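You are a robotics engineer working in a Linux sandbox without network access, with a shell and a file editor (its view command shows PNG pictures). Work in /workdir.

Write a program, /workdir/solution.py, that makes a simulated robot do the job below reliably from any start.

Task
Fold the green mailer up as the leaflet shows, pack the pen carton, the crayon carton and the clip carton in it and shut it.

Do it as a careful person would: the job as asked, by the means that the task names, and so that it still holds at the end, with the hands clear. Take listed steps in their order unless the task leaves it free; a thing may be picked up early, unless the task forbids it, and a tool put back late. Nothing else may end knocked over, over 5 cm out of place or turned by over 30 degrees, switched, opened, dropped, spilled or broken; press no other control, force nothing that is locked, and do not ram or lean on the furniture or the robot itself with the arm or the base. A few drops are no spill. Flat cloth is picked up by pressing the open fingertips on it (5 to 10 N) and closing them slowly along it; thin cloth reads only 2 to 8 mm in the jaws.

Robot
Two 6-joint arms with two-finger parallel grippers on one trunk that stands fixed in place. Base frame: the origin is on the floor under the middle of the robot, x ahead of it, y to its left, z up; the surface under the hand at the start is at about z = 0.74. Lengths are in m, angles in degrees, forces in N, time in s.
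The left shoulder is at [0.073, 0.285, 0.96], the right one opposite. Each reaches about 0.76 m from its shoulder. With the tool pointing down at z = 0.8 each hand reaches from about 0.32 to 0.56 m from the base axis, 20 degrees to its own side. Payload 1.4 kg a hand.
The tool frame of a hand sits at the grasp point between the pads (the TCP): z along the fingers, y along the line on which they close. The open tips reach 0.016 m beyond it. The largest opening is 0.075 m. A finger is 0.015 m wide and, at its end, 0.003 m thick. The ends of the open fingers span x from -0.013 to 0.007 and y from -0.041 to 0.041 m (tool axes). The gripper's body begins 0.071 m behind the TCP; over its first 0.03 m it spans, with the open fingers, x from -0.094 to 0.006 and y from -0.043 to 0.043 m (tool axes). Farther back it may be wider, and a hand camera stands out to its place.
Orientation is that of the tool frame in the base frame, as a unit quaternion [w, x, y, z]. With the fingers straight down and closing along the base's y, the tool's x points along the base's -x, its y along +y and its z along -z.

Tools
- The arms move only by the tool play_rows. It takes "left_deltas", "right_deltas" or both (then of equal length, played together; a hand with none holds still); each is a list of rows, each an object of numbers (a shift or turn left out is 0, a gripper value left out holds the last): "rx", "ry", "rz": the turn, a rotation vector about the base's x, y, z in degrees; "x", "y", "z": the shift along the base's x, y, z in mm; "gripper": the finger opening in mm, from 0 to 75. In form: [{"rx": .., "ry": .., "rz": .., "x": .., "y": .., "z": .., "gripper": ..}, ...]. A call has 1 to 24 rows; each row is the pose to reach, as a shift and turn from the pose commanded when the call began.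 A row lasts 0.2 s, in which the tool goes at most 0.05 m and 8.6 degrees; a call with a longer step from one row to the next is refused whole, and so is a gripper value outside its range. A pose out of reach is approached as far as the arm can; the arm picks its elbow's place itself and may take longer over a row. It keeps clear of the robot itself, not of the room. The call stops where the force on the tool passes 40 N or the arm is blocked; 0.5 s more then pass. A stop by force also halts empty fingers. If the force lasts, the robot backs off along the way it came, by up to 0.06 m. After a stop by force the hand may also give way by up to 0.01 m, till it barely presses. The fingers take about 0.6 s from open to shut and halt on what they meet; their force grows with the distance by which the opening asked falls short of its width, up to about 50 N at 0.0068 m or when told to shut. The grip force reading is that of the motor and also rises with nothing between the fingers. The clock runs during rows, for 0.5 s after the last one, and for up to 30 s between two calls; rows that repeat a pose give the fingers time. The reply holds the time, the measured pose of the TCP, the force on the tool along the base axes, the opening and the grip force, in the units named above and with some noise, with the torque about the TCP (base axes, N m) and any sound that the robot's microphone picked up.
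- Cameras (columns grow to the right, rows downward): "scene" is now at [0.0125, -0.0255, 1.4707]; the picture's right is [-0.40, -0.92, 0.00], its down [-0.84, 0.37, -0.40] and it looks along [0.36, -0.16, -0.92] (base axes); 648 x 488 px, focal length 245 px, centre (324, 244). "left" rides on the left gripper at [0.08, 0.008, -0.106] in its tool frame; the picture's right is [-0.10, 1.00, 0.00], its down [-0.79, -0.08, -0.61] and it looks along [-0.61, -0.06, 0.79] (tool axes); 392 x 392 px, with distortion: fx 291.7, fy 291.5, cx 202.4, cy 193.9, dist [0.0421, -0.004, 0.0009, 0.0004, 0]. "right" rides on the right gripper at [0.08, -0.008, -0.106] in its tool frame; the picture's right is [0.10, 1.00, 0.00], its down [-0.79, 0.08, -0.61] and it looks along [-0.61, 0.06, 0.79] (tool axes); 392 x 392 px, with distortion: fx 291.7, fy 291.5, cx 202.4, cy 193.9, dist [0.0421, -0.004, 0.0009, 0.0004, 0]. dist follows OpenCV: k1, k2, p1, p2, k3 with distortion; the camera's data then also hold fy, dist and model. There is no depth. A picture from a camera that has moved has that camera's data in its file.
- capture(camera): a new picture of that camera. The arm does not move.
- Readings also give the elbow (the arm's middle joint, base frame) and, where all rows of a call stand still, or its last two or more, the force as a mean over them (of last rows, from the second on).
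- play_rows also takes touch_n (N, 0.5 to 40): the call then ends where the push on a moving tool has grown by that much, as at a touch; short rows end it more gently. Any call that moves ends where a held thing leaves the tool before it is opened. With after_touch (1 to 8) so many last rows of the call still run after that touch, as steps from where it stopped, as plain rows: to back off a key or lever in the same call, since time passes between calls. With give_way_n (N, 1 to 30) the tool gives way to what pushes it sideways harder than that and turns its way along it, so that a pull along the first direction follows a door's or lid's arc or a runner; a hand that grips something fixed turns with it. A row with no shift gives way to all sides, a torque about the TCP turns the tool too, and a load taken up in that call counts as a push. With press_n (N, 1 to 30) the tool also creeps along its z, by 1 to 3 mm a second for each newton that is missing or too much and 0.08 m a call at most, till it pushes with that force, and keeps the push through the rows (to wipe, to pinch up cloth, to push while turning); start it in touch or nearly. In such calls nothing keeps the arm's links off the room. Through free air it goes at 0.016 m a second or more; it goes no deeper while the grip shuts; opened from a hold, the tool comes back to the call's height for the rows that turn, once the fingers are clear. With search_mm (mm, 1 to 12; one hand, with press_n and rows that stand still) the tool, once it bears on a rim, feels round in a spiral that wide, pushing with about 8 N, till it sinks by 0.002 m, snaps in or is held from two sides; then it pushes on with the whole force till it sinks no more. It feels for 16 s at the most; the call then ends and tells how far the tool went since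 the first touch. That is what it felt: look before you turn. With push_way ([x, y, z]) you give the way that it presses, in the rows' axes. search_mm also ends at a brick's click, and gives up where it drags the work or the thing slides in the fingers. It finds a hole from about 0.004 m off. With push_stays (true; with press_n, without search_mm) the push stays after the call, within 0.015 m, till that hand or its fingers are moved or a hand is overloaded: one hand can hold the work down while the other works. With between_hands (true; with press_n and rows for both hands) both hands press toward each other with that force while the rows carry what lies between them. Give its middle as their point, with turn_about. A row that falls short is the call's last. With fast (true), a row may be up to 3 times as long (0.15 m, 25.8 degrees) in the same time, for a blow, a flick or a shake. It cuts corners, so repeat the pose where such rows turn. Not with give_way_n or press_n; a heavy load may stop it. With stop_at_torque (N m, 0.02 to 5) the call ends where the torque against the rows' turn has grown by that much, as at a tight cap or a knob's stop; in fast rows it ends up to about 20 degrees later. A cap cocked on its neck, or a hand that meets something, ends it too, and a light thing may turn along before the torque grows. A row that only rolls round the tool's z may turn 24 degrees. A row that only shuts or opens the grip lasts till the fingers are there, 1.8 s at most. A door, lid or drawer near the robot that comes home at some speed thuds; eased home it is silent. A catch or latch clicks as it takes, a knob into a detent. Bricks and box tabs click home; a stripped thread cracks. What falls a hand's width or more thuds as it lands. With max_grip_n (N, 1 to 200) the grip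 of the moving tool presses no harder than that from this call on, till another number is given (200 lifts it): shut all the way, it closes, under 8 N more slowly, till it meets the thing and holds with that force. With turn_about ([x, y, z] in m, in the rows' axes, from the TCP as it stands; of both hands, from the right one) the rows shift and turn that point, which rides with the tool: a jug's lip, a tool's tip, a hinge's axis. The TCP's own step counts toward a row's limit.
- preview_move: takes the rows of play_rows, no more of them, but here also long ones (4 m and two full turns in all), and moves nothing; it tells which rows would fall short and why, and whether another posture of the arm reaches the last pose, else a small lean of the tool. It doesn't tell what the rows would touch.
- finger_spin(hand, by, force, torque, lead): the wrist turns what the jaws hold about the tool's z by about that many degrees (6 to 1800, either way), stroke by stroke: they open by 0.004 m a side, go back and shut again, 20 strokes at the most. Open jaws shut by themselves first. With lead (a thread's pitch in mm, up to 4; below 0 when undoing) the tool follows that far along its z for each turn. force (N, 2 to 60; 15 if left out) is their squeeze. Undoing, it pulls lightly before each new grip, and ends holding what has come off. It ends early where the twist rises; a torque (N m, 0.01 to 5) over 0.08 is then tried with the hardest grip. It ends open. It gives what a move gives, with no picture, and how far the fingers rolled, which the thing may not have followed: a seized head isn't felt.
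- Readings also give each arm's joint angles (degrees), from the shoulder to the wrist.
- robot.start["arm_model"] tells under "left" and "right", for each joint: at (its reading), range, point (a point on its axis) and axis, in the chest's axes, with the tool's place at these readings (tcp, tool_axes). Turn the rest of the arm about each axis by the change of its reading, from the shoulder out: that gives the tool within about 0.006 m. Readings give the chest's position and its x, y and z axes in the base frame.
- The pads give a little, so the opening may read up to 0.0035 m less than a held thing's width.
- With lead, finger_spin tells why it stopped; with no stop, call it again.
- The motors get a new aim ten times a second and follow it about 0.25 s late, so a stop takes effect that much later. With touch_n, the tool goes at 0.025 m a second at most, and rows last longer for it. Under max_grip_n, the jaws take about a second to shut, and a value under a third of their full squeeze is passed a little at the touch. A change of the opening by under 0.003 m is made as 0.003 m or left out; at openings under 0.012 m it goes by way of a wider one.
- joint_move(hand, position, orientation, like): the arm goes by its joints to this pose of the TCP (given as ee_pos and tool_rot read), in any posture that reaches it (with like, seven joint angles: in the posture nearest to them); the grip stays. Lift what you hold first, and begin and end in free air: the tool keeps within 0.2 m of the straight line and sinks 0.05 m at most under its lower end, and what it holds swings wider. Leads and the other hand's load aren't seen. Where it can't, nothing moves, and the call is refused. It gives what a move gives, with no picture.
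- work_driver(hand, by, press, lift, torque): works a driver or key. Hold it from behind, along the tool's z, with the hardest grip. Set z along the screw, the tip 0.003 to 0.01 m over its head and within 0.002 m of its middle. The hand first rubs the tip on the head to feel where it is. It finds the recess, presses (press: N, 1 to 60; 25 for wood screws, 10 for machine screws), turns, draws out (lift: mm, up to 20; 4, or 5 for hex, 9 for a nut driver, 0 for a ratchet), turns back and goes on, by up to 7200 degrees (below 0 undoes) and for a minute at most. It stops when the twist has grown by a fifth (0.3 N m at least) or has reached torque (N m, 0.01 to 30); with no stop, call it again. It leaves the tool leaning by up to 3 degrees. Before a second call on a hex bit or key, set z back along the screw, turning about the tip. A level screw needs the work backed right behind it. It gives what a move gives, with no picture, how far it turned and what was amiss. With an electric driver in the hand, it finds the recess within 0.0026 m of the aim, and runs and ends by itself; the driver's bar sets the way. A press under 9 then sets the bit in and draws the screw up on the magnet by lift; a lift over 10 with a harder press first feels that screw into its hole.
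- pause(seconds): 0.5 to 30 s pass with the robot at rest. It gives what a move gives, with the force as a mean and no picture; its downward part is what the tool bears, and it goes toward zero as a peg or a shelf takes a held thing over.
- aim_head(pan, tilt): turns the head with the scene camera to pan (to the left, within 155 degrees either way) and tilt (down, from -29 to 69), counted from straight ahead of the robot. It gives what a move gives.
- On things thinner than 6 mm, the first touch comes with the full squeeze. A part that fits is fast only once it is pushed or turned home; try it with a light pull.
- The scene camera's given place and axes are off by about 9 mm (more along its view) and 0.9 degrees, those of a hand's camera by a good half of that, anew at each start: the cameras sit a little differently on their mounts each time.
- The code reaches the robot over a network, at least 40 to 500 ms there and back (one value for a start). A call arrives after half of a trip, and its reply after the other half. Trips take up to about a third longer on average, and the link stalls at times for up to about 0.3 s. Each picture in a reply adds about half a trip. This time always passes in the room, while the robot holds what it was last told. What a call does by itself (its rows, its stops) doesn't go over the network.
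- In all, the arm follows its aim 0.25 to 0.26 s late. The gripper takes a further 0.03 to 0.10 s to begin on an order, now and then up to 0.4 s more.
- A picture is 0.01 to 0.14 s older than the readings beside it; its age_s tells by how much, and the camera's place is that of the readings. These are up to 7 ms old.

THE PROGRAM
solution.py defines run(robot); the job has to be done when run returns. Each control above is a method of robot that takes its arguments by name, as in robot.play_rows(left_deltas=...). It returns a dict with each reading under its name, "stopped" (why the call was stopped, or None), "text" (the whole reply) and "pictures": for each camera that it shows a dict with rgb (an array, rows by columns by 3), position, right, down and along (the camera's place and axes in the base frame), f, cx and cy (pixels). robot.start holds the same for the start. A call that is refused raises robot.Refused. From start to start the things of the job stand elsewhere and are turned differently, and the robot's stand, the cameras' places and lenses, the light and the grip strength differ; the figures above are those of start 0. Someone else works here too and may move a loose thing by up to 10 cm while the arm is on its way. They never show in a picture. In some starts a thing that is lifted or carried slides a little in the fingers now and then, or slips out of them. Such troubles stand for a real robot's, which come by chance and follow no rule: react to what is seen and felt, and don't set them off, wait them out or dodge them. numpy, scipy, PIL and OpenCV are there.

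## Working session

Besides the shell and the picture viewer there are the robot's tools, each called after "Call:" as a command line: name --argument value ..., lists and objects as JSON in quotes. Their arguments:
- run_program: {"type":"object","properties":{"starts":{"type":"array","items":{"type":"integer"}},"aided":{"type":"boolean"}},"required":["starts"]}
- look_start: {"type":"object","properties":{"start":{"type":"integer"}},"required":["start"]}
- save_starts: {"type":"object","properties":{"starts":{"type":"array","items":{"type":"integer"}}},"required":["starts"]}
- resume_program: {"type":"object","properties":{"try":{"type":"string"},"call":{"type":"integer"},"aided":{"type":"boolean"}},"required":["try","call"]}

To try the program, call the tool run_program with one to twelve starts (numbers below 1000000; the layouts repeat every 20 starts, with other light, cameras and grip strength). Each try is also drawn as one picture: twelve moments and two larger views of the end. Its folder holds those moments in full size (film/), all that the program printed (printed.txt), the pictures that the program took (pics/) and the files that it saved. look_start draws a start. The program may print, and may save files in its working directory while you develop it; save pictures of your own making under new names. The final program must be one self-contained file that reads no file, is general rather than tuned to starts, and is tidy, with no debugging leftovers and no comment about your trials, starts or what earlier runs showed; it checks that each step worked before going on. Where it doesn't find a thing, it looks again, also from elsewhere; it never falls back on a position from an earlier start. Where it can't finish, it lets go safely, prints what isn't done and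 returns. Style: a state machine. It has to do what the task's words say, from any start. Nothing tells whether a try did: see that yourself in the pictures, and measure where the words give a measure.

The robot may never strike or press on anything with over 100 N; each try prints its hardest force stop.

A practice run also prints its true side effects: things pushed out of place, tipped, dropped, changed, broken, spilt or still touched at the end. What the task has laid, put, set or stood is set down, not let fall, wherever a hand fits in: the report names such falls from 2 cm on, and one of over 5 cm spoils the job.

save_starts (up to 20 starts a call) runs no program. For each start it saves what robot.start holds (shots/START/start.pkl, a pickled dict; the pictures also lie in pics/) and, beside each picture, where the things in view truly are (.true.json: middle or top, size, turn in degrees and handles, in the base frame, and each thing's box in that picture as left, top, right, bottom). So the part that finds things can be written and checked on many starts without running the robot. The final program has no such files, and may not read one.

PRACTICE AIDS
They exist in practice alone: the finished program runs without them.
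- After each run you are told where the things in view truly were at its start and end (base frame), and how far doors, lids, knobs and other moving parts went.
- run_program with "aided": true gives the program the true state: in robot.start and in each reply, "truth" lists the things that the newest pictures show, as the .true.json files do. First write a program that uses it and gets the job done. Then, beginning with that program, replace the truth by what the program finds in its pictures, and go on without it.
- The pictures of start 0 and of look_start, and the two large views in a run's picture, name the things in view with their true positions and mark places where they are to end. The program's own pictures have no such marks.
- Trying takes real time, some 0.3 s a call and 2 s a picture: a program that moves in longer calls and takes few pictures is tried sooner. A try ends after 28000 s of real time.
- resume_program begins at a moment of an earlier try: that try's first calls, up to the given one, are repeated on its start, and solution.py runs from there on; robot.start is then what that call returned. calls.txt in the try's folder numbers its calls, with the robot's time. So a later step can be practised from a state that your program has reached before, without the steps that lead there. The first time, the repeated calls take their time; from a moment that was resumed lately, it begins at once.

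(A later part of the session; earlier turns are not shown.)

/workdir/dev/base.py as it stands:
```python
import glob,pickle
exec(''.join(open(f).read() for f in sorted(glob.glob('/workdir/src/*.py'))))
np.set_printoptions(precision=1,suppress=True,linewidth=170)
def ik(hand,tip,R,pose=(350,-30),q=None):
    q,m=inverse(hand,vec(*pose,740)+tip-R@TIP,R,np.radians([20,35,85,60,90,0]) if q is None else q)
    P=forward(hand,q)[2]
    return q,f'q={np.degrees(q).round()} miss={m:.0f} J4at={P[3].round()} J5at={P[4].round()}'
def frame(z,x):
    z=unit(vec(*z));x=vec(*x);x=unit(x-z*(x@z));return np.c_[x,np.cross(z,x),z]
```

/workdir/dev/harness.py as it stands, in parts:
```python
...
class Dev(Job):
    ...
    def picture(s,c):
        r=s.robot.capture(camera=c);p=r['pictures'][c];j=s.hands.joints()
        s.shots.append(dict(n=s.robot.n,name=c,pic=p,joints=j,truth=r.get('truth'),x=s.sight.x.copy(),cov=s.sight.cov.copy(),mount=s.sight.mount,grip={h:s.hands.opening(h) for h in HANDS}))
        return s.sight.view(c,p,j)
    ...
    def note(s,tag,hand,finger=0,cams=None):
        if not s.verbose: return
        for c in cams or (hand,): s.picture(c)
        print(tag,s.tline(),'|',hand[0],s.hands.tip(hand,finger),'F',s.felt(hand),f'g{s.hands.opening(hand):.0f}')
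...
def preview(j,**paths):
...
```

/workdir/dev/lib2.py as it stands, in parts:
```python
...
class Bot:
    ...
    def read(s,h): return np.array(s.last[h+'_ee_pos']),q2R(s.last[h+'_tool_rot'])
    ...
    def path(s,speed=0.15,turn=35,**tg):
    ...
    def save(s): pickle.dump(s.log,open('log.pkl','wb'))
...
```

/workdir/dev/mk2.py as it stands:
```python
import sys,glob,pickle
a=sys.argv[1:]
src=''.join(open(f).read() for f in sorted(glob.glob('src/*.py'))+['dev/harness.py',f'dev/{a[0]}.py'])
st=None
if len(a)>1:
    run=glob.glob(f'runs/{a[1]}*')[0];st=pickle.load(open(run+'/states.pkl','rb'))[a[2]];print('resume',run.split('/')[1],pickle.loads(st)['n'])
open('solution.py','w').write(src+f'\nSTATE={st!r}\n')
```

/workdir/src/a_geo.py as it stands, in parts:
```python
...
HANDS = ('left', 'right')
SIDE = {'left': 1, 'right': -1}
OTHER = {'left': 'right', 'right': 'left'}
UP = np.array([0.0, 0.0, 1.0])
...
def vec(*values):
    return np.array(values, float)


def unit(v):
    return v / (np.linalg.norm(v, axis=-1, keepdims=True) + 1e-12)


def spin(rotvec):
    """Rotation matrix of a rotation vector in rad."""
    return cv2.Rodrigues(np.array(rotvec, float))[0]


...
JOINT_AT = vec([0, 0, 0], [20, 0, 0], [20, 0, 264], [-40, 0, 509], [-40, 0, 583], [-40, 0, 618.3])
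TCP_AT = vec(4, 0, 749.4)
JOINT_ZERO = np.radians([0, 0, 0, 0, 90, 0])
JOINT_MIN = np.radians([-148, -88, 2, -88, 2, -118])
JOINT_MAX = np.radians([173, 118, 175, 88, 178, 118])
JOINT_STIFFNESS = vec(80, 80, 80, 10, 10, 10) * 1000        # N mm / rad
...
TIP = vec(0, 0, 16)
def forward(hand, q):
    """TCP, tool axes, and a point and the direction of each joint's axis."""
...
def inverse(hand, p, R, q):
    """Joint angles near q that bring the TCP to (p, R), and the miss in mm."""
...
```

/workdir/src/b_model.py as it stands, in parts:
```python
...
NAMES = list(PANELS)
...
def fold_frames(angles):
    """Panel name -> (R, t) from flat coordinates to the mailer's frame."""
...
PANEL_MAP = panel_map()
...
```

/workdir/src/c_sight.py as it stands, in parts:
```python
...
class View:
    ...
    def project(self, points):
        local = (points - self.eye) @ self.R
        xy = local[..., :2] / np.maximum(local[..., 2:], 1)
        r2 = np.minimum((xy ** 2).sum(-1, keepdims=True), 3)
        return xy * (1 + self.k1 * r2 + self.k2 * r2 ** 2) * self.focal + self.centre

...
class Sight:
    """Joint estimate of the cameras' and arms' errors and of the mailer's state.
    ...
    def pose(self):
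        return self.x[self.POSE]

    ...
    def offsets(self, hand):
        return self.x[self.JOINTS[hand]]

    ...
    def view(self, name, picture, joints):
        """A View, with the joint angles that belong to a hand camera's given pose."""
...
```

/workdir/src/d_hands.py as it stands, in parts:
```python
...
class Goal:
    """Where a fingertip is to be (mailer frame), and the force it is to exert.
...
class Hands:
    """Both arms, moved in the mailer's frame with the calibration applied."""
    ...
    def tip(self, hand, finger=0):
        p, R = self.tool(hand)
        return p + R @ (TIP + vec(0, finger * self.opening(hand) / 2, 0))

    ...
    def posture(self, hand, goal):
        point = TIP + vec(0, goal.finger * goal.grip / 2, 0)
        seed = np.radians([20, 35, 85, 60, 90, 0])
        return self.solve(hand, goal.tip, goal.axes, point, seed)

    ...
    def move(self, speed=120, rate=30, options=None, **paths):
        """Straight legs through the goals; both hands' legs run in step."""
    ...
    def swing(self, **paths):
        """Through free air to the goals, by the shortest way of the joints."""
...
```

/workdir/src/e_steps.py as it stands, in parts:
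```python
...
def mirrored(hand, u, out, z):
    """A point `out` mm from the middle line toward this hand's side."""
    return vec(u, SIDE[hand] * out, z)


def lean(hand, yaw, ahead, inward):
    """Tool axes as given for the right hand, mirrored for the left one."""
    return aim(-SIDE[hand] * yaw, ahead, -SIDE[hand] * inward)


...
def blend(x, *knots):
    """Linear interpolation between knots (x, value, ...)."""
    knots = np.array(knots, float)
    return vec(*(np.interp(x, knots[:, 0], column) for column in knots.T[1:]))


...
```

View /workdir/v/a.png

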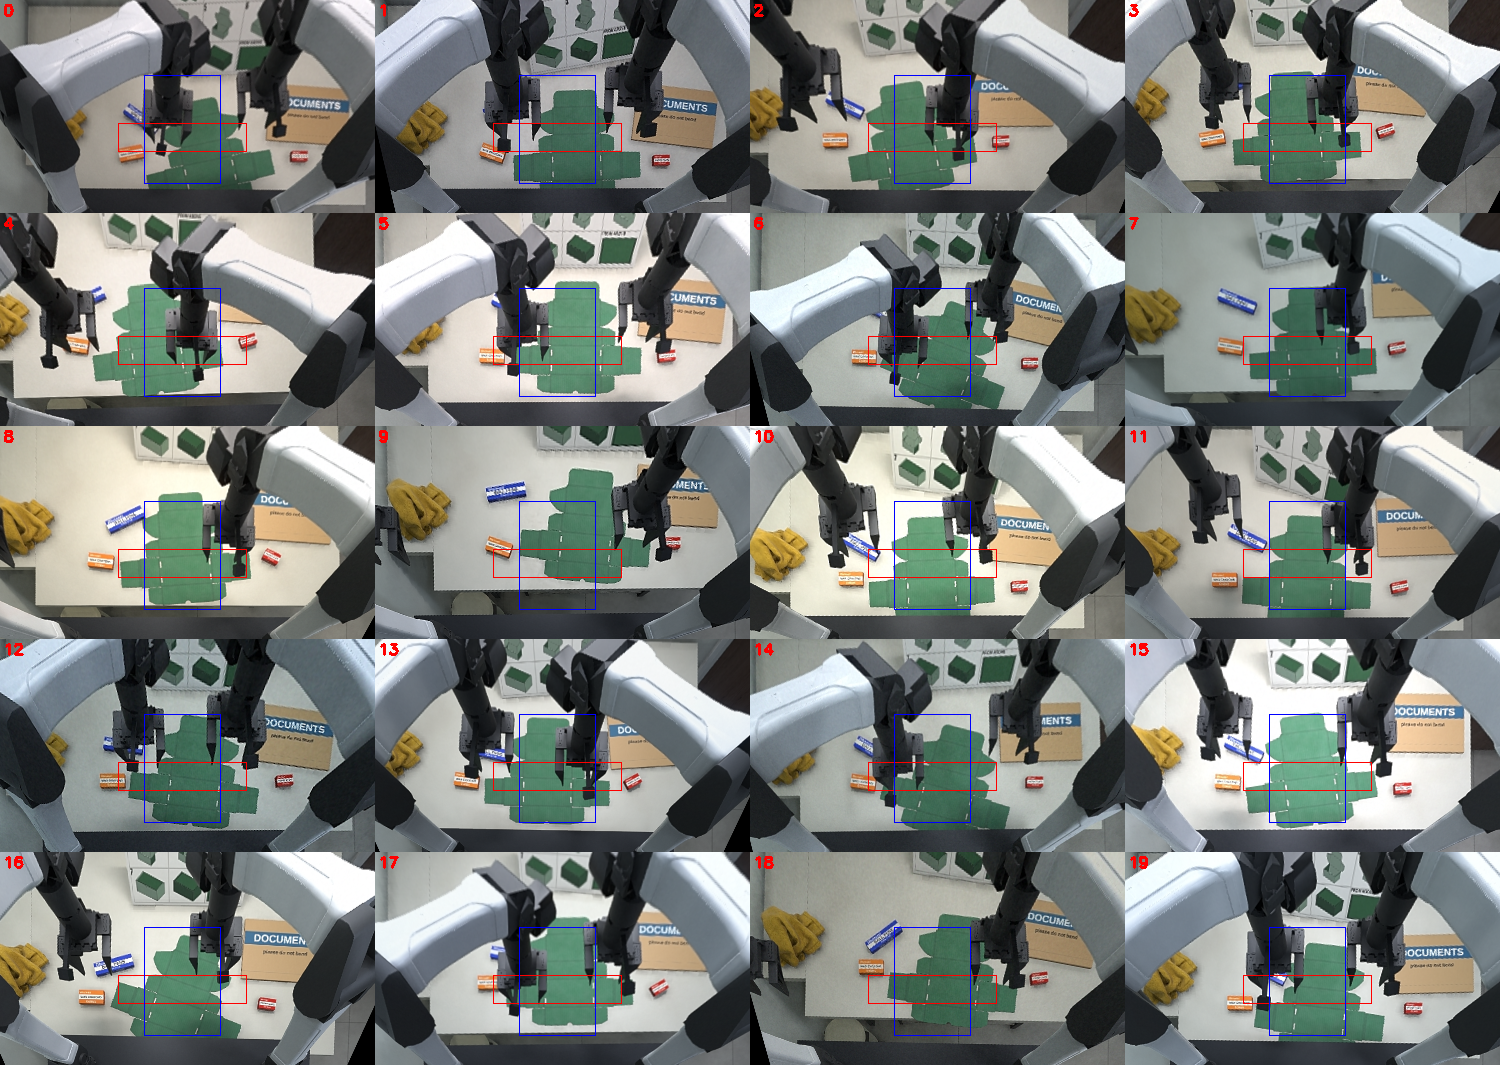

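```bash
cd /workdir
cat > dev/y3.py <<'EOF'
import re
def job(j):
    H=j.hands;rng=np.random.default_rng(1);S=[]
    def rnd(h):
        yaw=rng.choice([0,90,90,rng.uniform(-80,130)]);return lean(h,yaw,rng.uniform(-10,35),rng.uniform(0,65))
    for it in range(700):
        a=HANDS[it%2];b=OTHER[a]
        pa=mirrored(a,rng.uniform(-110,160),rng.uniform(-70,90),rng.uniform(0,120));Ra=rnd(a);Rb=rnd(b)
        pb=pa+vec(rng.uniform(-150,150),0,rng.uniform(-60,80));pb[2]=max(pb[2],0)
        far=pb+mirrored(b,0,230,0);deep=pb+mirrored(b,0,-90,0)
        try:
            qs=[H.posture(h,Goal(p,R,0)) for h,p,R in((a,pa,Ra),(b,far,Rb),(b,deep,Rb))]
            r=preview(j,**{a:[(pa+60*UP,Ra),(pa,Ra),(pa,Ra)],b:[(far+mirrored(b,0,40,60),Rb),(far,Rb),(deep,Rb)]})
        except (Trouble,j.robot.Refused) as e: continue
        S.append((a,qs,r['text']))
    pickle.dump(S,open('probe.pkl','wb'));print(len(S))
    # strong hold
    h='left';ax=lean(h,85,0,25);spot=vec(20,20,3)
    H.swing(left=Goal(spot+110*UP,ax,0));H.move(left=Goal(spot+8*UP,ax,0));H.move(left=[Goal(spot,ax,0),Goal(spot,ax,0,force=(0,0,-6))],speed=25)
    j.note('ff',h,0,('scene',))
    p,R,P,A=forward(h,H.arms[h].q);J=np.cross(A,p+R@TIP-P);C=J.T@(J/JOINT_STIFFNESS[:,None]);way=unit(-C[2]);print('C',C*100,way*100)
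    for n in (15,22):
        r=j.robot.play_rows(left_deltas=[{}]*12,press_n=float(n*-way[2]),push_way=way.tolist(),push_stays=True);H.reply=r
        j.note(f'press{n}',h,0,('scene',));print(r['left_ft_force'],r['text'][:60],[k for k in r if k not in j.robot.start])
    H.reply=j.robot.pause(seconds=3);j.note('paused',h,0,('scene',));print(H.reply['left_ft_force'])
    for k in range(7):
        H.reply=j.robot.play_rows(left_deltas=[dict(zip('xyz',(-15*way).tolist()))]);print(k,H.tip(h),H.reply['left_ft_force'])
    j.note('released',h,0,('scene',))
EOF
python dev/mk2.py y3 030 dragged
```

```text
resume 030_start8 109
```

Call:
resume_program --try "030_start8" --call 109 --aided true

```text
start 8: the program ran to its end; ended at 266 s after 464 calls; force stops 0; side effects: none; picture: runs/033_start8/film.png
truly, at the start (base frame, m): green mailer middle [0.373, -0.047, 0.741], turned -86.0 degrees; pen carton middle [0.566, 0.187, 0.748], turned -64.0 degrees; green mailer inside top [0.377, -0.047, 0.743], turned -86.0 degrees; crayon carton middle [0.404, 0.281, 0.748], turned -97.0 degrees; clip carton middle [0.422, -0.38, 0.749], turned -116.0 degrees; green mailer right front ear middle [0.291, -0.179, 0.741], turned to -0.0 degrees (shut 90.0, open 0.0); green mailer front wall middle [0.28, -0.054, 0.741], turned to 0.0 degrees (shut 90.0, open 0.0); green mailer right outer wall middle [0.383, -0.187, 0.741], turned to -0.0 degrees (shut 90.0, open 0.0); green mailer right wall top middle [0.386, -0.226, 0.741], turned to 0.0 degrees (shut 90.0, open 0.0); green mailer right inner wall middle [0.389, -0.265, 0.741], turned to 0.0 degrees (shut 90.0, open 0.0); green mailer right back ear middle [0.473, -0.165, 0.741], turned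 to 0.0 degrees (shut 90.0, open 0.0); green mailer back wall middle [0.466, -0.04, 0.741], turned to -0.0 degrees (shut 90.0, open 0.0); green mailer left front ear middle [0.272, 0.071, 0.741], turned to -0.0 degrees (shut 90.0, open 0.0); green mailer left outer wall middle [0.363, 0.093, 0.741], turned to -0.0 degrees (shut 90.0, open 0.0); green mailer right lid wing middle [0.565, -0.152, 0.741], turned to 0.0 degrees (shut 90.0, open 0.0); green mailer left back ear middle [0.455, 0.085, 0.741], turned to 0.0 degrees (shut 90.0, open 0.0)
truly, at the end (base frame, m): green mailer middle [0.381, -0.033, 0.741], turned -90.0 degrees; pen carton middle [0.566, 0.187, 0.748], turned -64.0 degrees; green mailer inside top [0.385, -0.033, 0.743], turned -90.0 degrees; crayon carton middle [0.404, 0.281, 0.748], turned -97.0 degrees; clip carton middle [0.422, -0.38, 0.749], turned -116.0 degrees; green mailer back wall middle [0.45, -0.033, 0.776], turned to 69.5 degrees (shut 90.0, open 0.0); green mailer left back ear middle [0.455, 0.092, 0.772], turned to -13.8 degrees (shut 90.0, open 0.0); green mailer lid middle [0.509, -0.033, 0.84], turned to -35.8 degrees (shut 90.0, open 0.0); green mailer left outer wall middle [0.38, 0.107, 0.742], turned to 0.0 degrees (shut 90.0, open 0.0); green mailer front wall middle [0.288, -0.033, 0.742], turned to 0.2 degrees (shut 90.0, open 0.0); green mailer left lid wing middle [0.508, 0.087, 0.84], turned to 0.3 degrees (shut 90.0, open 0.0); green mailer right back ear middle [0.456, -0.157, 0.772], turned to -13.8 degrees (shut 90.0, open 0.0); green mailer left wall top middle [0.38, 0.147, 0.742], turned to 0.1 degrees (shut 90.0, open 0.0); green mailer right outer wall middle [0.382, -0.173, 0.742], turned to 0.0 degrees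 (shut 90.0, open 0.0); green mailer left front ear middle [0.289, 0.092, 0.742], turned to 0.8 degrees (shut 90.0, open 0.0); green mailer right lid wing middle [0.506, -0.151, 0.845], turned to 12.3 degrees (shut 90.0, open 0.0)
truly, parts that move: green mailer right front ear turns from 90 (shut) to 0 (open) degrees: -0 at the start, -0 to -0 on the way, 0 at the end; green mailer front wall turns from 90 (shut) to 0 (open) degrees: 0 at the start, 0 to 0.3 on the way, 0.2 at the end; green mailer right outer wall turns from 90 (shut) to 0 (open) degrees: -0 at the start, -0 to -0 on the way, 0 at the end; green mailer right wall top turns from 90 (shut) to 0 (open) degrees: 0 at the start, 0 to 0 on the way, 0 at the end; green mailer right inner wall turns from 90 (shut) to 0 (open) degrees: 0 at the start, 0 to 0 on the way, -0 at the end; green mailer right back ear turns from 90 (shut) to 0 (open) degrees: 0 at the start, -13.8 to 0 on the way, -13.8 at the end; green mailer back wall turns from 90 (shut) to 0 (open) degrees: -0 at the start, -0 to 69.5 on the way, 69.5 at the end; green mailer left front ear turns from 90 (shut) to 0 (open) degrees: -0 at the start, -0 to 0.8 on the way, 0.8 at the end
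446
ff bw=70 lbe=-14 lid=-36 rbe=-14 @381,-33,0 | l [17.8 21.4  2. ] F [ 0.  -0.2 -7.1] g0
C [[ 830.  -127.4  265.1]
 [-127.4  668.4 -299.5]
 [ 265.1 -299.5  384.9]] [-47.8  54.  -69.3]
  !! 560 {'left_still pressing with': 10.4}
press15 bw=70 lbe=-14 lid=-36 rbe=-14 @381,-33,0 | l [18.2 22.3  1.2] F [-1.9  2.7 -2.5] g0
[0.6, 0.7, 14.7] time: 252.3
left_ee_pos: [0.393, -0.0149, 0.7646]
left_tool_ ['left_mean force', 'left_still pressing with', 'right_mean force']
  !! 562 {'left_still pressing with': 15.3}
press22 bw=70 lbe=-14 lid=-36 rbe=-14 @381,-33,0 | l [18.1 23.2 -0. ] F [-4.7  7.2  1.7] g0
[-1.3, 1.2, 19.0] time: 255.6
left_ee_pos: [0.3923, -0.0132, 0.7638]
left_tool ['left_mean force', 'left_still pressing with', 'right_mean force']
  !! 564 {'left_still pressing with': 15.3}
paused bw=70 lbe=-14 lid=-36 rbe=-14 @381,-33,0 | l [18.2 23.5 -0.5] F [-5.5  8.3  2.1] g0
[-2.2, 2.1, 21.7]
0 [17.1 22.5  0.3] [-2.2, 1.7, 15.1]
1 [17.3 22.2  1.5] [-2.0, 1.2, 10.1]
2 [17.7 21.4  2.1] [-1.4, 0.5, 8.9]
3 [18.  21.1  2.9] [-1.3, 1.7, 4.3]
4 [17.1 22.4  3.8] [-2.3, 1.7, 0.7]
5 [20.1 19.3  9.6] [-2.7, 2.6, -0.4]
6 [28.6 10.8 20.4] [-2.9, 1.9, 1.4]
released bw=70 lbe=-14 lid=-36 rbe=-14 rlw=12 @381,-33,0 | l [28.6 10.8 20.4] F [  6.2 -12.  -32.1] g0
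```

```bash
cd /workdir; cat > dev/fitko.py <<'EOF'
exec(open('dev/base.py').read())
import re,collections
from scipy.optimize import least_squares
S=pickle.load(open('runs/033_start8/probe.pkl','rb'))
print(collections.Counter(re.sub(r'[\d.]+','#',m) for s in S for m in re.findall(r'row \d: ([^;]*);',s[2])))
def frames(hand,q):
    s=-SIDE[hand];local=vec([0,0,s],[0,1,0],[0,1,0],[0,1,0],[s,0,0],[0,0,s]);R,t=np.eye(3),vec(60,-300*s,960);F=[]
    for at,axis,angle in zip(JOINT_AT,local,q-JOINT_ZERO):
        p=R@at+t;R=R@spin(axis*angle);t=p-R@at;F.append((R,p))
    F.append((R,R@TCP_AT+t));return F
D=[];free=[]
for a,qs,text in S:
    b=OTHER[a];m=re.findall(r'row (\d): ([^;]*); short by ([\d.]+) m and ([\d.]+)',text)
    if any(r[0]!='3' or 'other arm' not in r[1] for r in m) or len(m)>1: continue
    (p1,R),(p2,_)=forward(b,qs[1])[:2],forward(b,qs[2])[:2]
    if not m: free.append((frames(a,qs[0]),frames(b,qs[2]),a));continue
    d=float(m[0][2])*1000
    q,miss=inverse(b,p2+unit(p1-p2)*d,R,qs[2])
    if miss<1 and d<315: D.append((frames(a,qs[0]),frames(b,q),a))
print(len(D),len(free))
# spheres: frame index, centre, radius (tool frame: 6)
init=[(6,0,0,5,14),(6,-12,0,-25,25),(6,-25,0,-55,35),(6,-75,25,-85,25),(6,-75,-25,-85,25),(6,-15,25,-85,25),(6,-15,-25,-85,25),(6,-44,0,-110,45),(6,80,0,-106,22),(6,40,0,-120,18),
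      (4,0,0,20,40),(4,0,0,-20,40),(3,0,0,0,45),(2,-60,0,190,42),(2,-60,0,130,42),(2,-55,0,60,45)]
fi=np.array([s[0] for s in init]);x0=np.array([s[1:] for s in init],float)
def pack(D): return [np.array([[F[i][k] for i in fi] for F in (d[w] for d in D)]) for w in (0,1) for k in (0,1)]
def gap(x,P):
    x=x.reshape(-1,4);A=np.einsum('nsij,sj->nsi',P[0],x[:,:3])+P[1];B=np.einsum('nsij,sj->nsi',P[2],x[:,:3])+P[3]
    return (np.linalg.norm(A[:,:,None]-B[:,None],axis=-1)-x[:,3][:,None]-x[:,3]).reshape(len(A),-1)
P=pack(D);Q=pack(free)
g=gap(x0,P).min(1);print('init',np.percentile(g,[2,10,50,90,98]))
r=least_squares(lambda x:np.r_[gap(x,P).min(1),np.minimum(gap(x,Q).min(1),0),0.15*(x-x0.ravel())],x0.ravel(),loss='soft_l1',f_scale=4)
G=gap(r.x,P);print('fit',np.percentile(G.min(1),[2,10,50,90,98]))
k=G.argmin(1);use=np.bincount(np.r_[k//len(fi),k%len(fi)],minlength=len(fi))
print(np.c_[fi,r.x.reshape(-1,4).round(),use]);np.save('dev/ko.npy',np.c_[fi,r.x.reshape(-1,4)])
EOF
python dev/fitko.py; python - <<'EOF'
import sys;sys.path.insert(0,'.')
exec(open('/workdir/dev/base.py').read())
print(forward('right',JOINT_ZERO)[:2])
EOF
```

```text
Counter({'the arm would meet the other arm': 272, "the arm would meet the robot's body": 45})
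267 133
init [-48.3 -40.3 -16.9  19.3  40.4]
fit [-18.4  -8.8   0.6  12.2  20.2]
[[   6.   18.   -1.    8.   -3.    0.]
 [   6.   10.    3.  -14.    2.    2.]
 [   6.  -65.   -0.  -50.  -41.    0.]
 [   6. -139.   64.  -81.    2.   73.]
 [   6. -171.  -78.  -73.   -2.   61.]
 [   6.   48.   -6.   13.   13.   26.]
 [   6.    9.   -4.  -61.   13.   16.]
 [   6.  -33.    0. -302.   22.    0.]
 [   6.  114.   -0. -107.  -22.    0.]
 [   6.   26.  -14. -121.   20.   25.]
 [   4.  -38.   45.    8.   27.   76.]
 [   4.  -16.   -4.   57.   33.  131.]
 [   3.  -28.  -19.   27.   42.   71.]
 [   2.  -54.   49.  242.   31.   39.]
 [   2.  -66.  -17.  165.   50.   10.]
 [   2.  -64.   -2.   74.   67.    4.]]
(array([  64. , -300. , 1709.4]), array([[1., 0., 0.],
       [0., 1., 0.],
       [0., 0., 1.]]))
```

```bash
cd /workdir; cat >> dev/fitko.py <<'EOF'
rng=np.random.default_rng(0);best=None
for t in range(8):
    s0=x0+rng.normal(0,6,x0.shape)
    def res(x):
        X=x.reshape(-1,4);return np.r_[gap(x,P).min(1),np.minimum(gap(x,Q).min(1),0),0.25*(x-x0.ravel()),2*np.minimum(X[:,3]-8,0)]
    r=least_squares(res,s0.ravel(),loss='huber',f_scale=15,max_nfev=60)
    if best is None or r.cost<best.cost: best=r
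r=best;G=gap(r.x,P);print('fit',np.percentile(G.min(1),[2,10,50,90,98]))
k=G.argmin(1);use=np.bincount(np.r_[k//len(fi),k%len(fi)],minlength=len(fi))
print(np.c_[fi,r.x.reshape(-1,4).round(),use]);np.save('dev/ko.npy',np.c_[fi,r.x.reshape(-1,4)])
print([re.findall(r'short by ([\d.]+) m and ([\d.]+)',s[2]) for s in S[:40]])
EOF
python dev/fitko.py | tail -19
```

```text
 [   2.  -64.   -2.   74.   67.    4.]]
fit [-9.3 -5.8 -0.1  6.  12.3]
[[   6.  -12.   20.   30.   10.   19.]
 [   6.  -11.  -11.  -29.    8.   21.]
 [   6.  -38.  -14.  -59.    8.   35.]
 [   6.  -92.   45.  -64.   10.   72.]
 [   6.  -91.  -48.  -66.   11.   79.]
 [   6.  -37.   33.  -99.   12.   27.]
 [   6.   -2.  -52.  -70.   12.   29.]
 [   6.  -34.   -7. -129.    7.    8.]
 [   6.   99.    6. -116.    8.   13.]
 [   6.   42.    7. -140.   11.    3.]
 [   4.  -59.   -1.   -7.   41.  144.]
 [   4.    5.    8.    7.   31.   43.]
 [   3.    2.    1.   -8.   53.   28.]
 [   2.  -55.   -1.  175.   38.    6.]
 [   2. -101.   -7.  122.   51.    4.]
 [   2.  -67.   26.   35.   50.    3.]]
[[('0.134', '1.0')], [], [('0.12', '1.0')], [('0.016', '0.0')], [('0.072', '0.0')], [('0.107', '0.0')], [('0.233', '1.0')], [], [('0.153', '1.0')], [], [('0.162', '1.0')], [('0.158', '1.0')], [('0.007', '0.0')], [('0.062', '0.0')], [], [('0.032', '0.0')], [('0.098', '1.0')], [('0.038', '1.0')], [('0.108', '0.0')], [('0.141', '1.0')], [], [('0.04', '0.0')], [('0.196', '2.0')], [('0.104', '0.0')], [('0.097', '1.0')], [('0.232', '1.0')], [('0.089', '0.0')], [('0.178', '1.0')], [('0.026', '0.0')], [('0.087', '0.0')], [], [('0.014', '0.0')], [('0.119', '1.0')], [('0.14', '0.0')], [('0.053', '28.0')], [('0.133', '1.0')], [('0.195', '1.0')], [('0.194', '1.0')], [], [('0.011', '0.0')]]
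```

```bash
cd /workdir; cat > dev/y4.py <<'EOF'
def job(j):
    H=j.hands
    H.swing(left=Goal((-40,50,130),lean('left',90,0,48),75))
    for yaw,g in ((0,75),(90,75),(90,0),(-70,30)):
        H.swing(right=Goal((-40,-90,150),lean('right',yaw,0,0),g));H.reply=j.robot.pause(seconds=.7)
        j.picture('left')
EOF
python dev/mk2.py y4 030 dragged
```

```text
resume 030_start8 109
```

Call:
resume_program --try "030_start8" --call 109 --aided true

```text
start 8: the program ran to its end; ended at 184 s after 14 calls; force stops 0; side effects: none; picture: runs/034_start8/film.png
truly, at the start (base frame, m): green mailer middle [0.373, -0.047, 0.741], turned -86.0 degrees; pen carton middle [0.566, 0.187, 0.748], turned -64.0 degrees; green mailer inside top [0.377, -0.047, 0.743], turned -86.0 degrees; crayon carton middle [0.404, 0.281, 0.748], turned -97.0 degrees; clip carton middle [0.422, -0.38, 0.749], turned -116.0 degrees; green mailer right front ear middle [0.291, -0.179, 0.741], turned to -0.0 degrees (shut 90.0, open 0.0); green mailer front wall middle [0.28, -0.054, 0.741], turned to 0.0 degrees (shut 90.0, open 0.0); green mailer right outer wall middle [0.383, -0.187, 0.741], turned to -0.0 degrees (shut 90.0, open 0.0); green mailer right wall top middle [0.386, -0.226, 0.741], turned to 0.0 degrees (shut 90.0, open 0.0); green mailer right inner wall middle [0.389, -0.265, 0.741], turned to 0.0 degrees (shut 90.0, open 0.0); green mailer right back ear middle [0.473, -0.165, 0.741], turned to 0.0 degrees (shut 90.0, open 0.0); green mailer back wall middle [0.466, -0.04, 0.741], turned to -0.0 degrees (shut 90.0, open 0.0); green mailer left front ear middle [0.272, 0.071, 0.741], turned to -0.0 degrees (shut 90.0, open 0.0); green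 mailer left outer wall middle [0.363, 0.093, 0.741], turned to -0.0 degrees (shut 90.0, open 0.0); green mailer right lid wing middle [0.565, -0.152, 0.741], turned to 0.0 degrees (shut 90.0, open 0.0); green mailer left back ear middle [0.455, 0.085, 0.741], turned to 0.0 degrees (shut 90.0, open 0.0)
truly, at the end (base frame, m): green mailer middle [0.381, -0.033, 0.741], turned -90.0 degrees; pen carton middle [0.566, 0.187, 0.748], turned -64.0 degrees; green mailer inside top [0.385, -0.033, 0.743], turned -90.0 degrees; crayon carton middle [0.404, 0.281, 0.748], turned -97.0 degrees; clip carton middle [0.422, -0.38, 0.749], turned -116.0 degrees; green mailer left front ear middle [0.289, 0.092, 0.742], turned to 0.8 degrees (shut 90.0, open 0.0); green mailer left outer wall middle [0.381, 0.107, 0.742], turned to 0.0 degrees (shut 90.0, open 0.0); green mailer front wall middle [0.288, -0.034, 0.742], turned to 0.3 degrees (shut 90.0, open 0.0); green mailer back wall middle [0.451, -0.033, 0.776], turned to 69.5 degrees (shut 90.0, open 0.0); green mailer right front ear middle [0.29, -0.159, 0.742], turned to 0.0 degrees (shut 90.0, open 0.0); green mailer right outer wall middle [0.382, -0.173, 0.742], turned to 0.0 degrees (shut 90.0, open 0.0); green mailer right lid wing middle [0.506, -0.151, 0.845], turned to 12.3 degrees (shut 90.0, open 0.0); green mailer right back ear middle [0.456, -0.157, 0.772], turned to -13.8 degrees (shut 90.0, open 0.0); green mailer left lid wing middle [0.508, 0.086, 0.84], turned to 0.3 degrees (shut 90.0, open 0.0); green mailer left wall top middle [0.38, 0.147, 0.742], turned to 0.1 degrees (shut 90.0, open 0.0); green mailer lid middle [0.509, -0.033, 0.84], turned to -35.8 degrees (shut 90.0, open 0.0)
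truly, parts that move: green mailer right front ear turns from 90 (shut) to 0 (open) degrees: -0 at the start, -0 to -0 on the way, 0 at the end; green mailer front wall turns from 90 (shut) to 0 (open) degrees: 0 at the start, 0 to 0.3 on the way, 0.3 at the end; green mailer right outer wall turns from 90 (shut) to 0 (open) degrees: -0 at the start, -0 to -0 on the way, 0 at the end; green mailer right wall top turns from 90 (shut) to 0 (open) degrees: 0 at the start, 0 to 0 on the way, 0 at the end; green mailer right inner wall turns from 90 (shut) to 0 (open) degrees: 0 at the start, 0 to 0 on the way, -0 at the end; green mailer right back ear turns from 90 (shut) to 0 (open) degrees: 0 at the start, -13.8 to 0 on the way, -13.8 at the end; green mailer back wall turns from 90 (shut) to 0 (open) degrees: -0 at the start, -0 to 69.5 on the way, 69.5 at the end; green mailer left front ear turns from 90 (shut) to 0 (open) degrees: -0 at the start, -0 to 0.8 on the way, 0.8 at the end
```

```bash
cd /workdir; cat > dev/g1.py <<'EOF'
exec(open('dev/base.py').read())
shots=pickle.load(open('runs/034_start8/shots.pkl','rb'));ims=[]
for s in shots:
    S=Sight.__new__(Sight);S.x=s['x'];S.mount=s['mount'];v=S.view('left',s['pic'],s['joints'])
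    p,R=forward('right',s['joints']['right']+S.offsets('right'))[:2]
    # rectify on the vertical plane through the tool, facing the camera
    hs,zs=np.meshgrid(np.arange(-120,120,.6),np.arange(-200,40,.6))
    ax=R[:,0] if abs(R[0,0])>.7 else R[:,1];o=p if abs(R[0,0])>.7 else p-R[:,0]*5
    X=o+hs[...,None]*ax+zs[...,None]*R[:,2];px=np.float32(v.project(X))
    im=cv2.remap(np.array(s['pic']['rgb']),px[...,0],px[...,1],cv2.INTER_CUBIC);im=np.uint8(255*(im/255.)**.55)[:,:,::-1].copy()
    for h in range(-100,101,20): cv2.line(im,(int((h+120)/.6),390),(int((h+120)/.6),400),(0,0,255),1);cv2.line(im,(int((h+120)/.6),0),(int((h+120)/.6),8),(0,0,255),1)
    for z in (16,0,-71,-101,-150): cv2.line(im,(0,int((z+200)/.6)),(25,int((z+200)/.6)),(0,0,255),1)
    ims.append(im)
cv2.imwrite('v/a.png',np.hstack(ims))
EOF
python dev/g1.py
```

```text
(no output)
```

View /workdir/v/a.png

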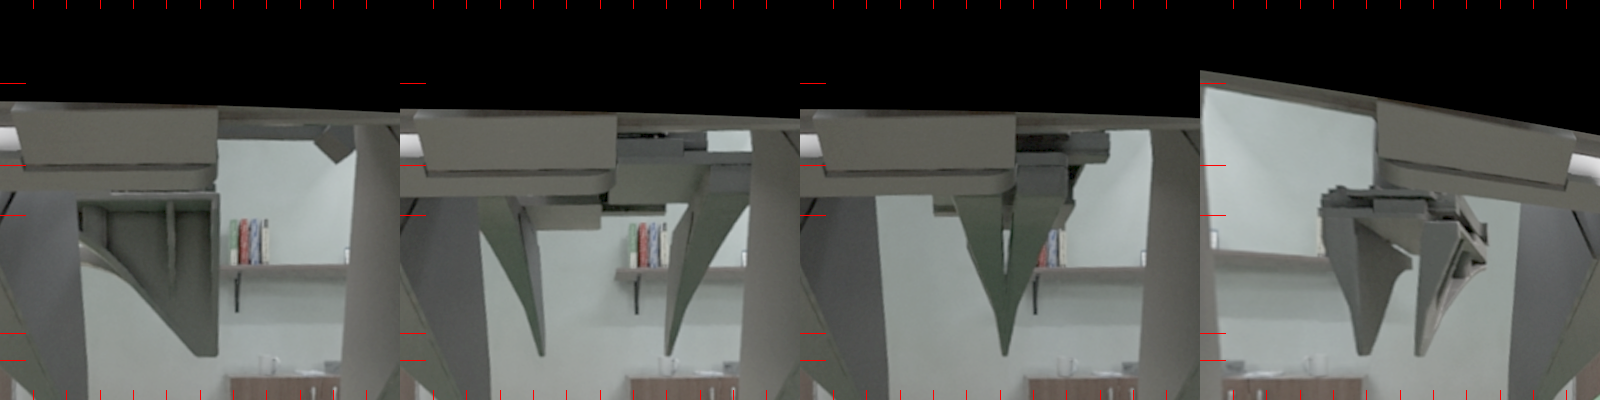

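```bash
cd /workdir; cat > dev/chk.py <<'EOF'
exec(open('/workdir/dev/base.py').read())
KO=np.load('/workdir/dev/ko.npy')
def frames(hand,q):
    s=-SIDE[hand];local=vec([0,0,s],[0,1,0],[0,1,0],[0,1,0],[s,0,0],[0,0,s]);R,t=np.eye(3),vec(60,-300*s,960);F=[]
    for at,axis,angle in zip(JOINT_AT,local,q-JOINT_ZERO):
        p=R@at+t;R=R@spin(axis*angle);t=p-R@at;F.append((R,p))
    F.append((R,R@TCP_AT+t));return F
def spheres(h,q):
    F=frames(h,q);return np.array([F[int(k[0])][0]@k[1:4]+F[int(k[0])][1] for k in KO])
def cloud(w):
    P=[];T=[]
    for s in (-1,1):
        for d in np.arange(0,97,4.):
            xm=max(-7-.8*d,-73)
            for x in np.linspace(xm,7,2+int((7-xm)/6)):
                for y in (max(0,.25*(d-50)),3+.28*d*(1-.5*(7-x)/(7-xm))): P.append((x,s*(w/2+y),16-d));T.append('f%+d'%s if d>14 else 'tip%+d'%s)
    for x in np.linspace(-94,6,11):
        for y in np.linspace(-43,43,9):
            for z in (-71,-100): P.append((x,y,z));T.append('body')
    for s in (-1,1):
        for x in (-60,-30,5): P.append((x,s*(w/2+32),-108));T.append('root')
    for a in np.radians(np.arange(0,360,30)):
        for z in (-115,-135,-160): P.append((-44+33*np.cos(a),33*np.sin(a),z));T.append('motor')
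    for x in (66,94):
        for y in (-22,22):
            for z in (-100,-125): P.append((x,y,z));T.append('cam')
    for x in (20,40,60): P.append((x,0,-120));T.append('cam')
    return np.array(P),np.array(T)
from scipy.ndimage import distance_transform_edt
DM=[distance_transform_edt(PANEL_MAP!=i)/2 for i in range(len(NAMES))]
AB=lambda n:''.join(w[0] for w in n.split()) if n not in('lid','base') else n
def fake(pose):
    H=Hands.__new__(Hands);S=Sight.__new__(Sight);S.x=np.zeros(60);S.x[S.POSE]=pose[0],pose[1],np.radians(pose[2]);H.sight=S;return H
def check(tag,angles,pose=(380,-30,0),near=12,**goals):
    H=fake(pose);o,A=H.frame();sp={};out=f'{tag}:';fr=fold_frames(angles)
    for h,g in goals.items():
        try: q=H.posture(h,g)
        except Trouble as e: out+=f' [{h[0]} IK {str(e)[-36:]}]';continue
        pt=TIP+vec(0,g.finger*g.grip/2,0);p,R,P,Ax=forward(h,q);J=np.cross(Ax,p+R@pt-P)
        qc=q+J@(A@g.force)/JOINT_STIFFNESS;sp[h]=[spheres(h,q),spheres(h,qc)]
        lim=np.degrees(np.minimum(np.minimum(q,qc)-JOINT_MIN,JOINT_MAX-np.maximum(q,qc)));lim[2]=min(lim[2],np.degrees(q[2])-35)
        body=min(np.maximum(s[:,0]-163,s[:,2]-842).__sub__(KO[:,4]).min() for s in sp[h])
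        C,T=cloud(g.grip);X=(p+C@R.T-o)@A;hits={}
        for i,n in enumerate(NAMES):
            L=(X-fr[n][1])@fr[n][0];c=np.clip(np.round(L[:,:2]*2+700),0,1399).astype(int)
            d=np.hypot(DM[i][c[:,1],c[:,0]],np.maximum(np.abs(L[:,2]-1.5)-1.5,0))
            if abs(fr[n][0][2,2])>.999 and fr[n][1][2]<1: continue
            for part in set(T):
                m=d[T==part].min()
                if m<near: hits[f'{part}>{AB(n)}']=m
        low={part:X[T==part,2].min() for part in('cam','body','root','motor')};lp=min(low,key=low.get)
        out+=f' [{h[0]}'+(f' J{lim.argmin()+1}lim{lim.min():.0f}' if lim.min()<12 else '')+(f' robot{body:.0f}' if body<40 else '')+(f' {lp}z{low[lp]:.0f}' if low[lp]<35 else '')+''.join(f' {k}:{v:.0f}' for k,v in sorted(hits.items()))+']'
    if len(sp)==2:
        gs=[(np.linalg.norm(a[:,None]-b,axis=-1)-KO[:,4][:,None]-KO[:,4]).min() for a in sp['left'] for b in sp['right']]
        out+=f' gap {gs[0]:.0f}/{min(gs):.0f}'
    print(out)
EOF
cat > dev/k1.py <<'EOF'
exec(open('dev/chk.py').read())
def at(b,v,inw,h='right',eng=13,b0=13,f=0):
    B=np.radians(b);e=vec(-np.cos(B),0,np.sin(B));n=vec(np.sin(B),0,np.cos(B))
    R=lean(h,90,*blend(b,(30,10,inw[0]),(90,30,inw[1])));t=R[:,2]
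    way=t if t@n<0 else -e
    tip=vec(-56.5,v,1.5)+73*e-1.5*n+eng*way*(b>0)
    fn,fr=blend(b,(0,0,6.5),(25,3,5),(45,3.6,3),(70,4,0),(100,4.5,-.5),(135,7,-1.2),(150,9,-1.5))
    return Goal(tip,R,30,1,(fn+f)*n-fr*e)
for hold,v,inw in ((Goal((20,20,3),lean('left',85,0,25),0,force=(0,0,-22)),-55,(15,30)),(Goal((20,0,3),lean('left',85,0,28),0,force=(0,0,-22)),-60,(25,35))):
  for b in (0,25,45,70,90,110,130,145):
    check(b,{'front wall':b,'back wall':70,'lid':-36},left=hold,right=at(b,v,inw))
EOF
python dev/k1.py
```

```text
0: [l] [r robot32] gap 48/24
25: [l] [r f+1>fw:1 tip+1>fw:0 tip-1>fw:2] gap 42/21
45: [l] [r f+1>fw:0 tip+1>fw:0] gap 44/12
70: [l] [r f+1>fw:2 tip+1>fw:0] gap 45/19
90: [l] [r f+1>fw:7 tip+1>fw:0] gap 36/21
110: [l] [r f+1>fw:9 tip+1>fw:0] gap 25/20
130: [l f-1>fw:8] [r f+1>fw:11 tip+1>fw:0] gap 19/19
145: [l f-1>fw:0] [r f+1>fw:11 tip+1>fw:0] gap 12/12
0: [l] [r robot31] gap 50/23
25: [l] [r robot40 f+1>fw:0 tip+1>fw:0 tip-1>fw:2] gap 45/8
45: [l] [r f+1>fw:1 tip+1>fw:0] gap 44/6
70: [l] [r f+1>fw:2 tip+1>fw:0] gap 44/21
90: [l] [r f+1>fw:6 tip+1>fw:0] gap 34/17
110: [l body>fw:11] [r f+1>fw:9 tip+1>fw:0] gap 22/16
130: [l cam>lfe:10 f-1>fw:7] [r f+1>fw:10 tip+1>fw:0] gap 17/17
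145: [l f-1>fw:0] [r f+1>fw:10 tip+1>fw:0] gap 10/10
```

```bash
cd /workdir; python - <<'EOF'
s=open('dev/chk.py').read()
s=s.replace("""        out+=f' gap {gs[0]:.0f}/{min(gs):.0f}'
    print(out)""","""        out+=f' gap {gs[0]:.0f}/{min(gs):.0f}'
        a,b=sp['left'][np.argmin(gs)//2],sp['right'][np.argmin(gs)%2];k=(np.linalg.norm(a[:,None]-b,axis=-1)-KO[:,4][:,None]-KO[:,4]).argmin();out+=f' ({KN[k//len(KO)]}-{KN[k%len(KO)]})'
    print(out)""").replace("def frames(","KN='tip f1 f2 corner corner rail root motor cam stalk J5m l5 J4 fore fore elbow'.split()\ndef frames(")
open('dev/chk.py','w').write(s)
EOF
cat >> dev/k1.py <<'EOF'
print()
for hold,v,inw in ((Goal((20,0,3),lean('left',60,0,28),0,force=(0,0,-22)),-60,(25,35)),(Goal((20,0,3),lean('left',110,0,28),0,force=(0,0,-22)),-60,(25,35)),(Goal((20,0,3),lean('left',85,-12,28),0,force=(0,0,-22)),-60,(25,35)),(Goal((20,20,3),lean('left',85,-8,28),0,force=(0,0,-22)),-75,(20,35))):
  for b in (0,45,90,135):
    check(b,{'front wall':b,'back wall':70,'lid':-36},left=hold,right=at(b,v,inw))
EOF
python dev/k1.py | tail -25
```

```text
0: [l] [r robot31] gap 50/23 (corner-tip)
25: [l] [r robot40 f+1>fw:0 tip+1>fw:0 tip-1>fw:2] gap 45/8 (corner-tip)
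45: [l] [r f+1>fw:1 tip+1>fw:0] gap 44/6 (corner-tip)
70: [l] [r f+1>fw:2 tip+1>fw:0] gap 44/21 (corner-f1)
90: [l] [r f+1>fw:6 tip+1>fw:0] gap 34/17 (corner-tip)
110: [l body>fw:11] [r f+1>fw:9 tip+1>fw:0] gap 22/16 (corner-f1)
130: [l cam>lfe:10 f-1>fw:7] [r f+1>fw:10 tip+1>fw:0] gap 17/17 (corner-f2)
145: [l f-1>fw:0] [r f+1>fw:10 tip+1>fw:0] gap 10/10 (corner-f2)

0: [l] [r robot31] gap 51/47 (root-corner)
45: [l] [r f+1>fw:1 tip+1>fw:0] gap 71/44 (J4-corner)
90: [l cam>lfe:9] [r f+1>fw:6 tip+1>fw:0] gap 54/31 (corner-tip)
135: [l f-1>fw:5] [r f+1>fw:10 tip+1>fw:0] gap 38/5 (corner-tip)
0: [l cam>lbe:6] [r robot31] gap 11/11 (corner-corner)
45: [l cam>lbe:6] [r f+1>fw:1 tip+1>fw:0] gap 40/18 (corner-f1)
90: [l cam>lbe:6] [r f+1>fw:6 tip+1>fw:0] gap 34/21 (corner-tip)
135: [l cam>lbe:6 f+1>fw:11 f-1>fw:3] [r f+1>fw:10 tip+1>fw:0] gap 25/14 (corner-corner)
0: [l body>bw:0 body>lid:2] [r robot31] gap 70/45 (corner-root)
45: [l body>bw:0 body>lid:2] [r f+1>fw:1 tip+1>fw:0] gap 60/33 (corner-tip)
90: [l body>bw:0 body>lid:2] [r f+1>fw:6 tip+1>fw:0] gap 53/21 (corner-tip)
135: [l body>bw:0 body>lid:2] [r f+1>fw:10 tip+1>fw:0] gap 26/5 (corner-tip)
0: [l body>bw:6 body>lid:7] [r robot32] gap 57/36 (corner-corner)
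45: [l body>bw:6 body>lid:7] [r f+1>fw:0 tip+1>fw:0] gap 55/41 (corner-tip)
90: [l body>bw:6 body>lid:7] [r f+1>fw:6 f+1>rfe:12 tip+1>fw:0] gap 70/37 (corner-tip)
135: [l body>bw:6 body>lid:7 f-1>fw:12] [r f+1>fw:10 tip+1>fw:0] gap 42/42 (corner-corner)
```

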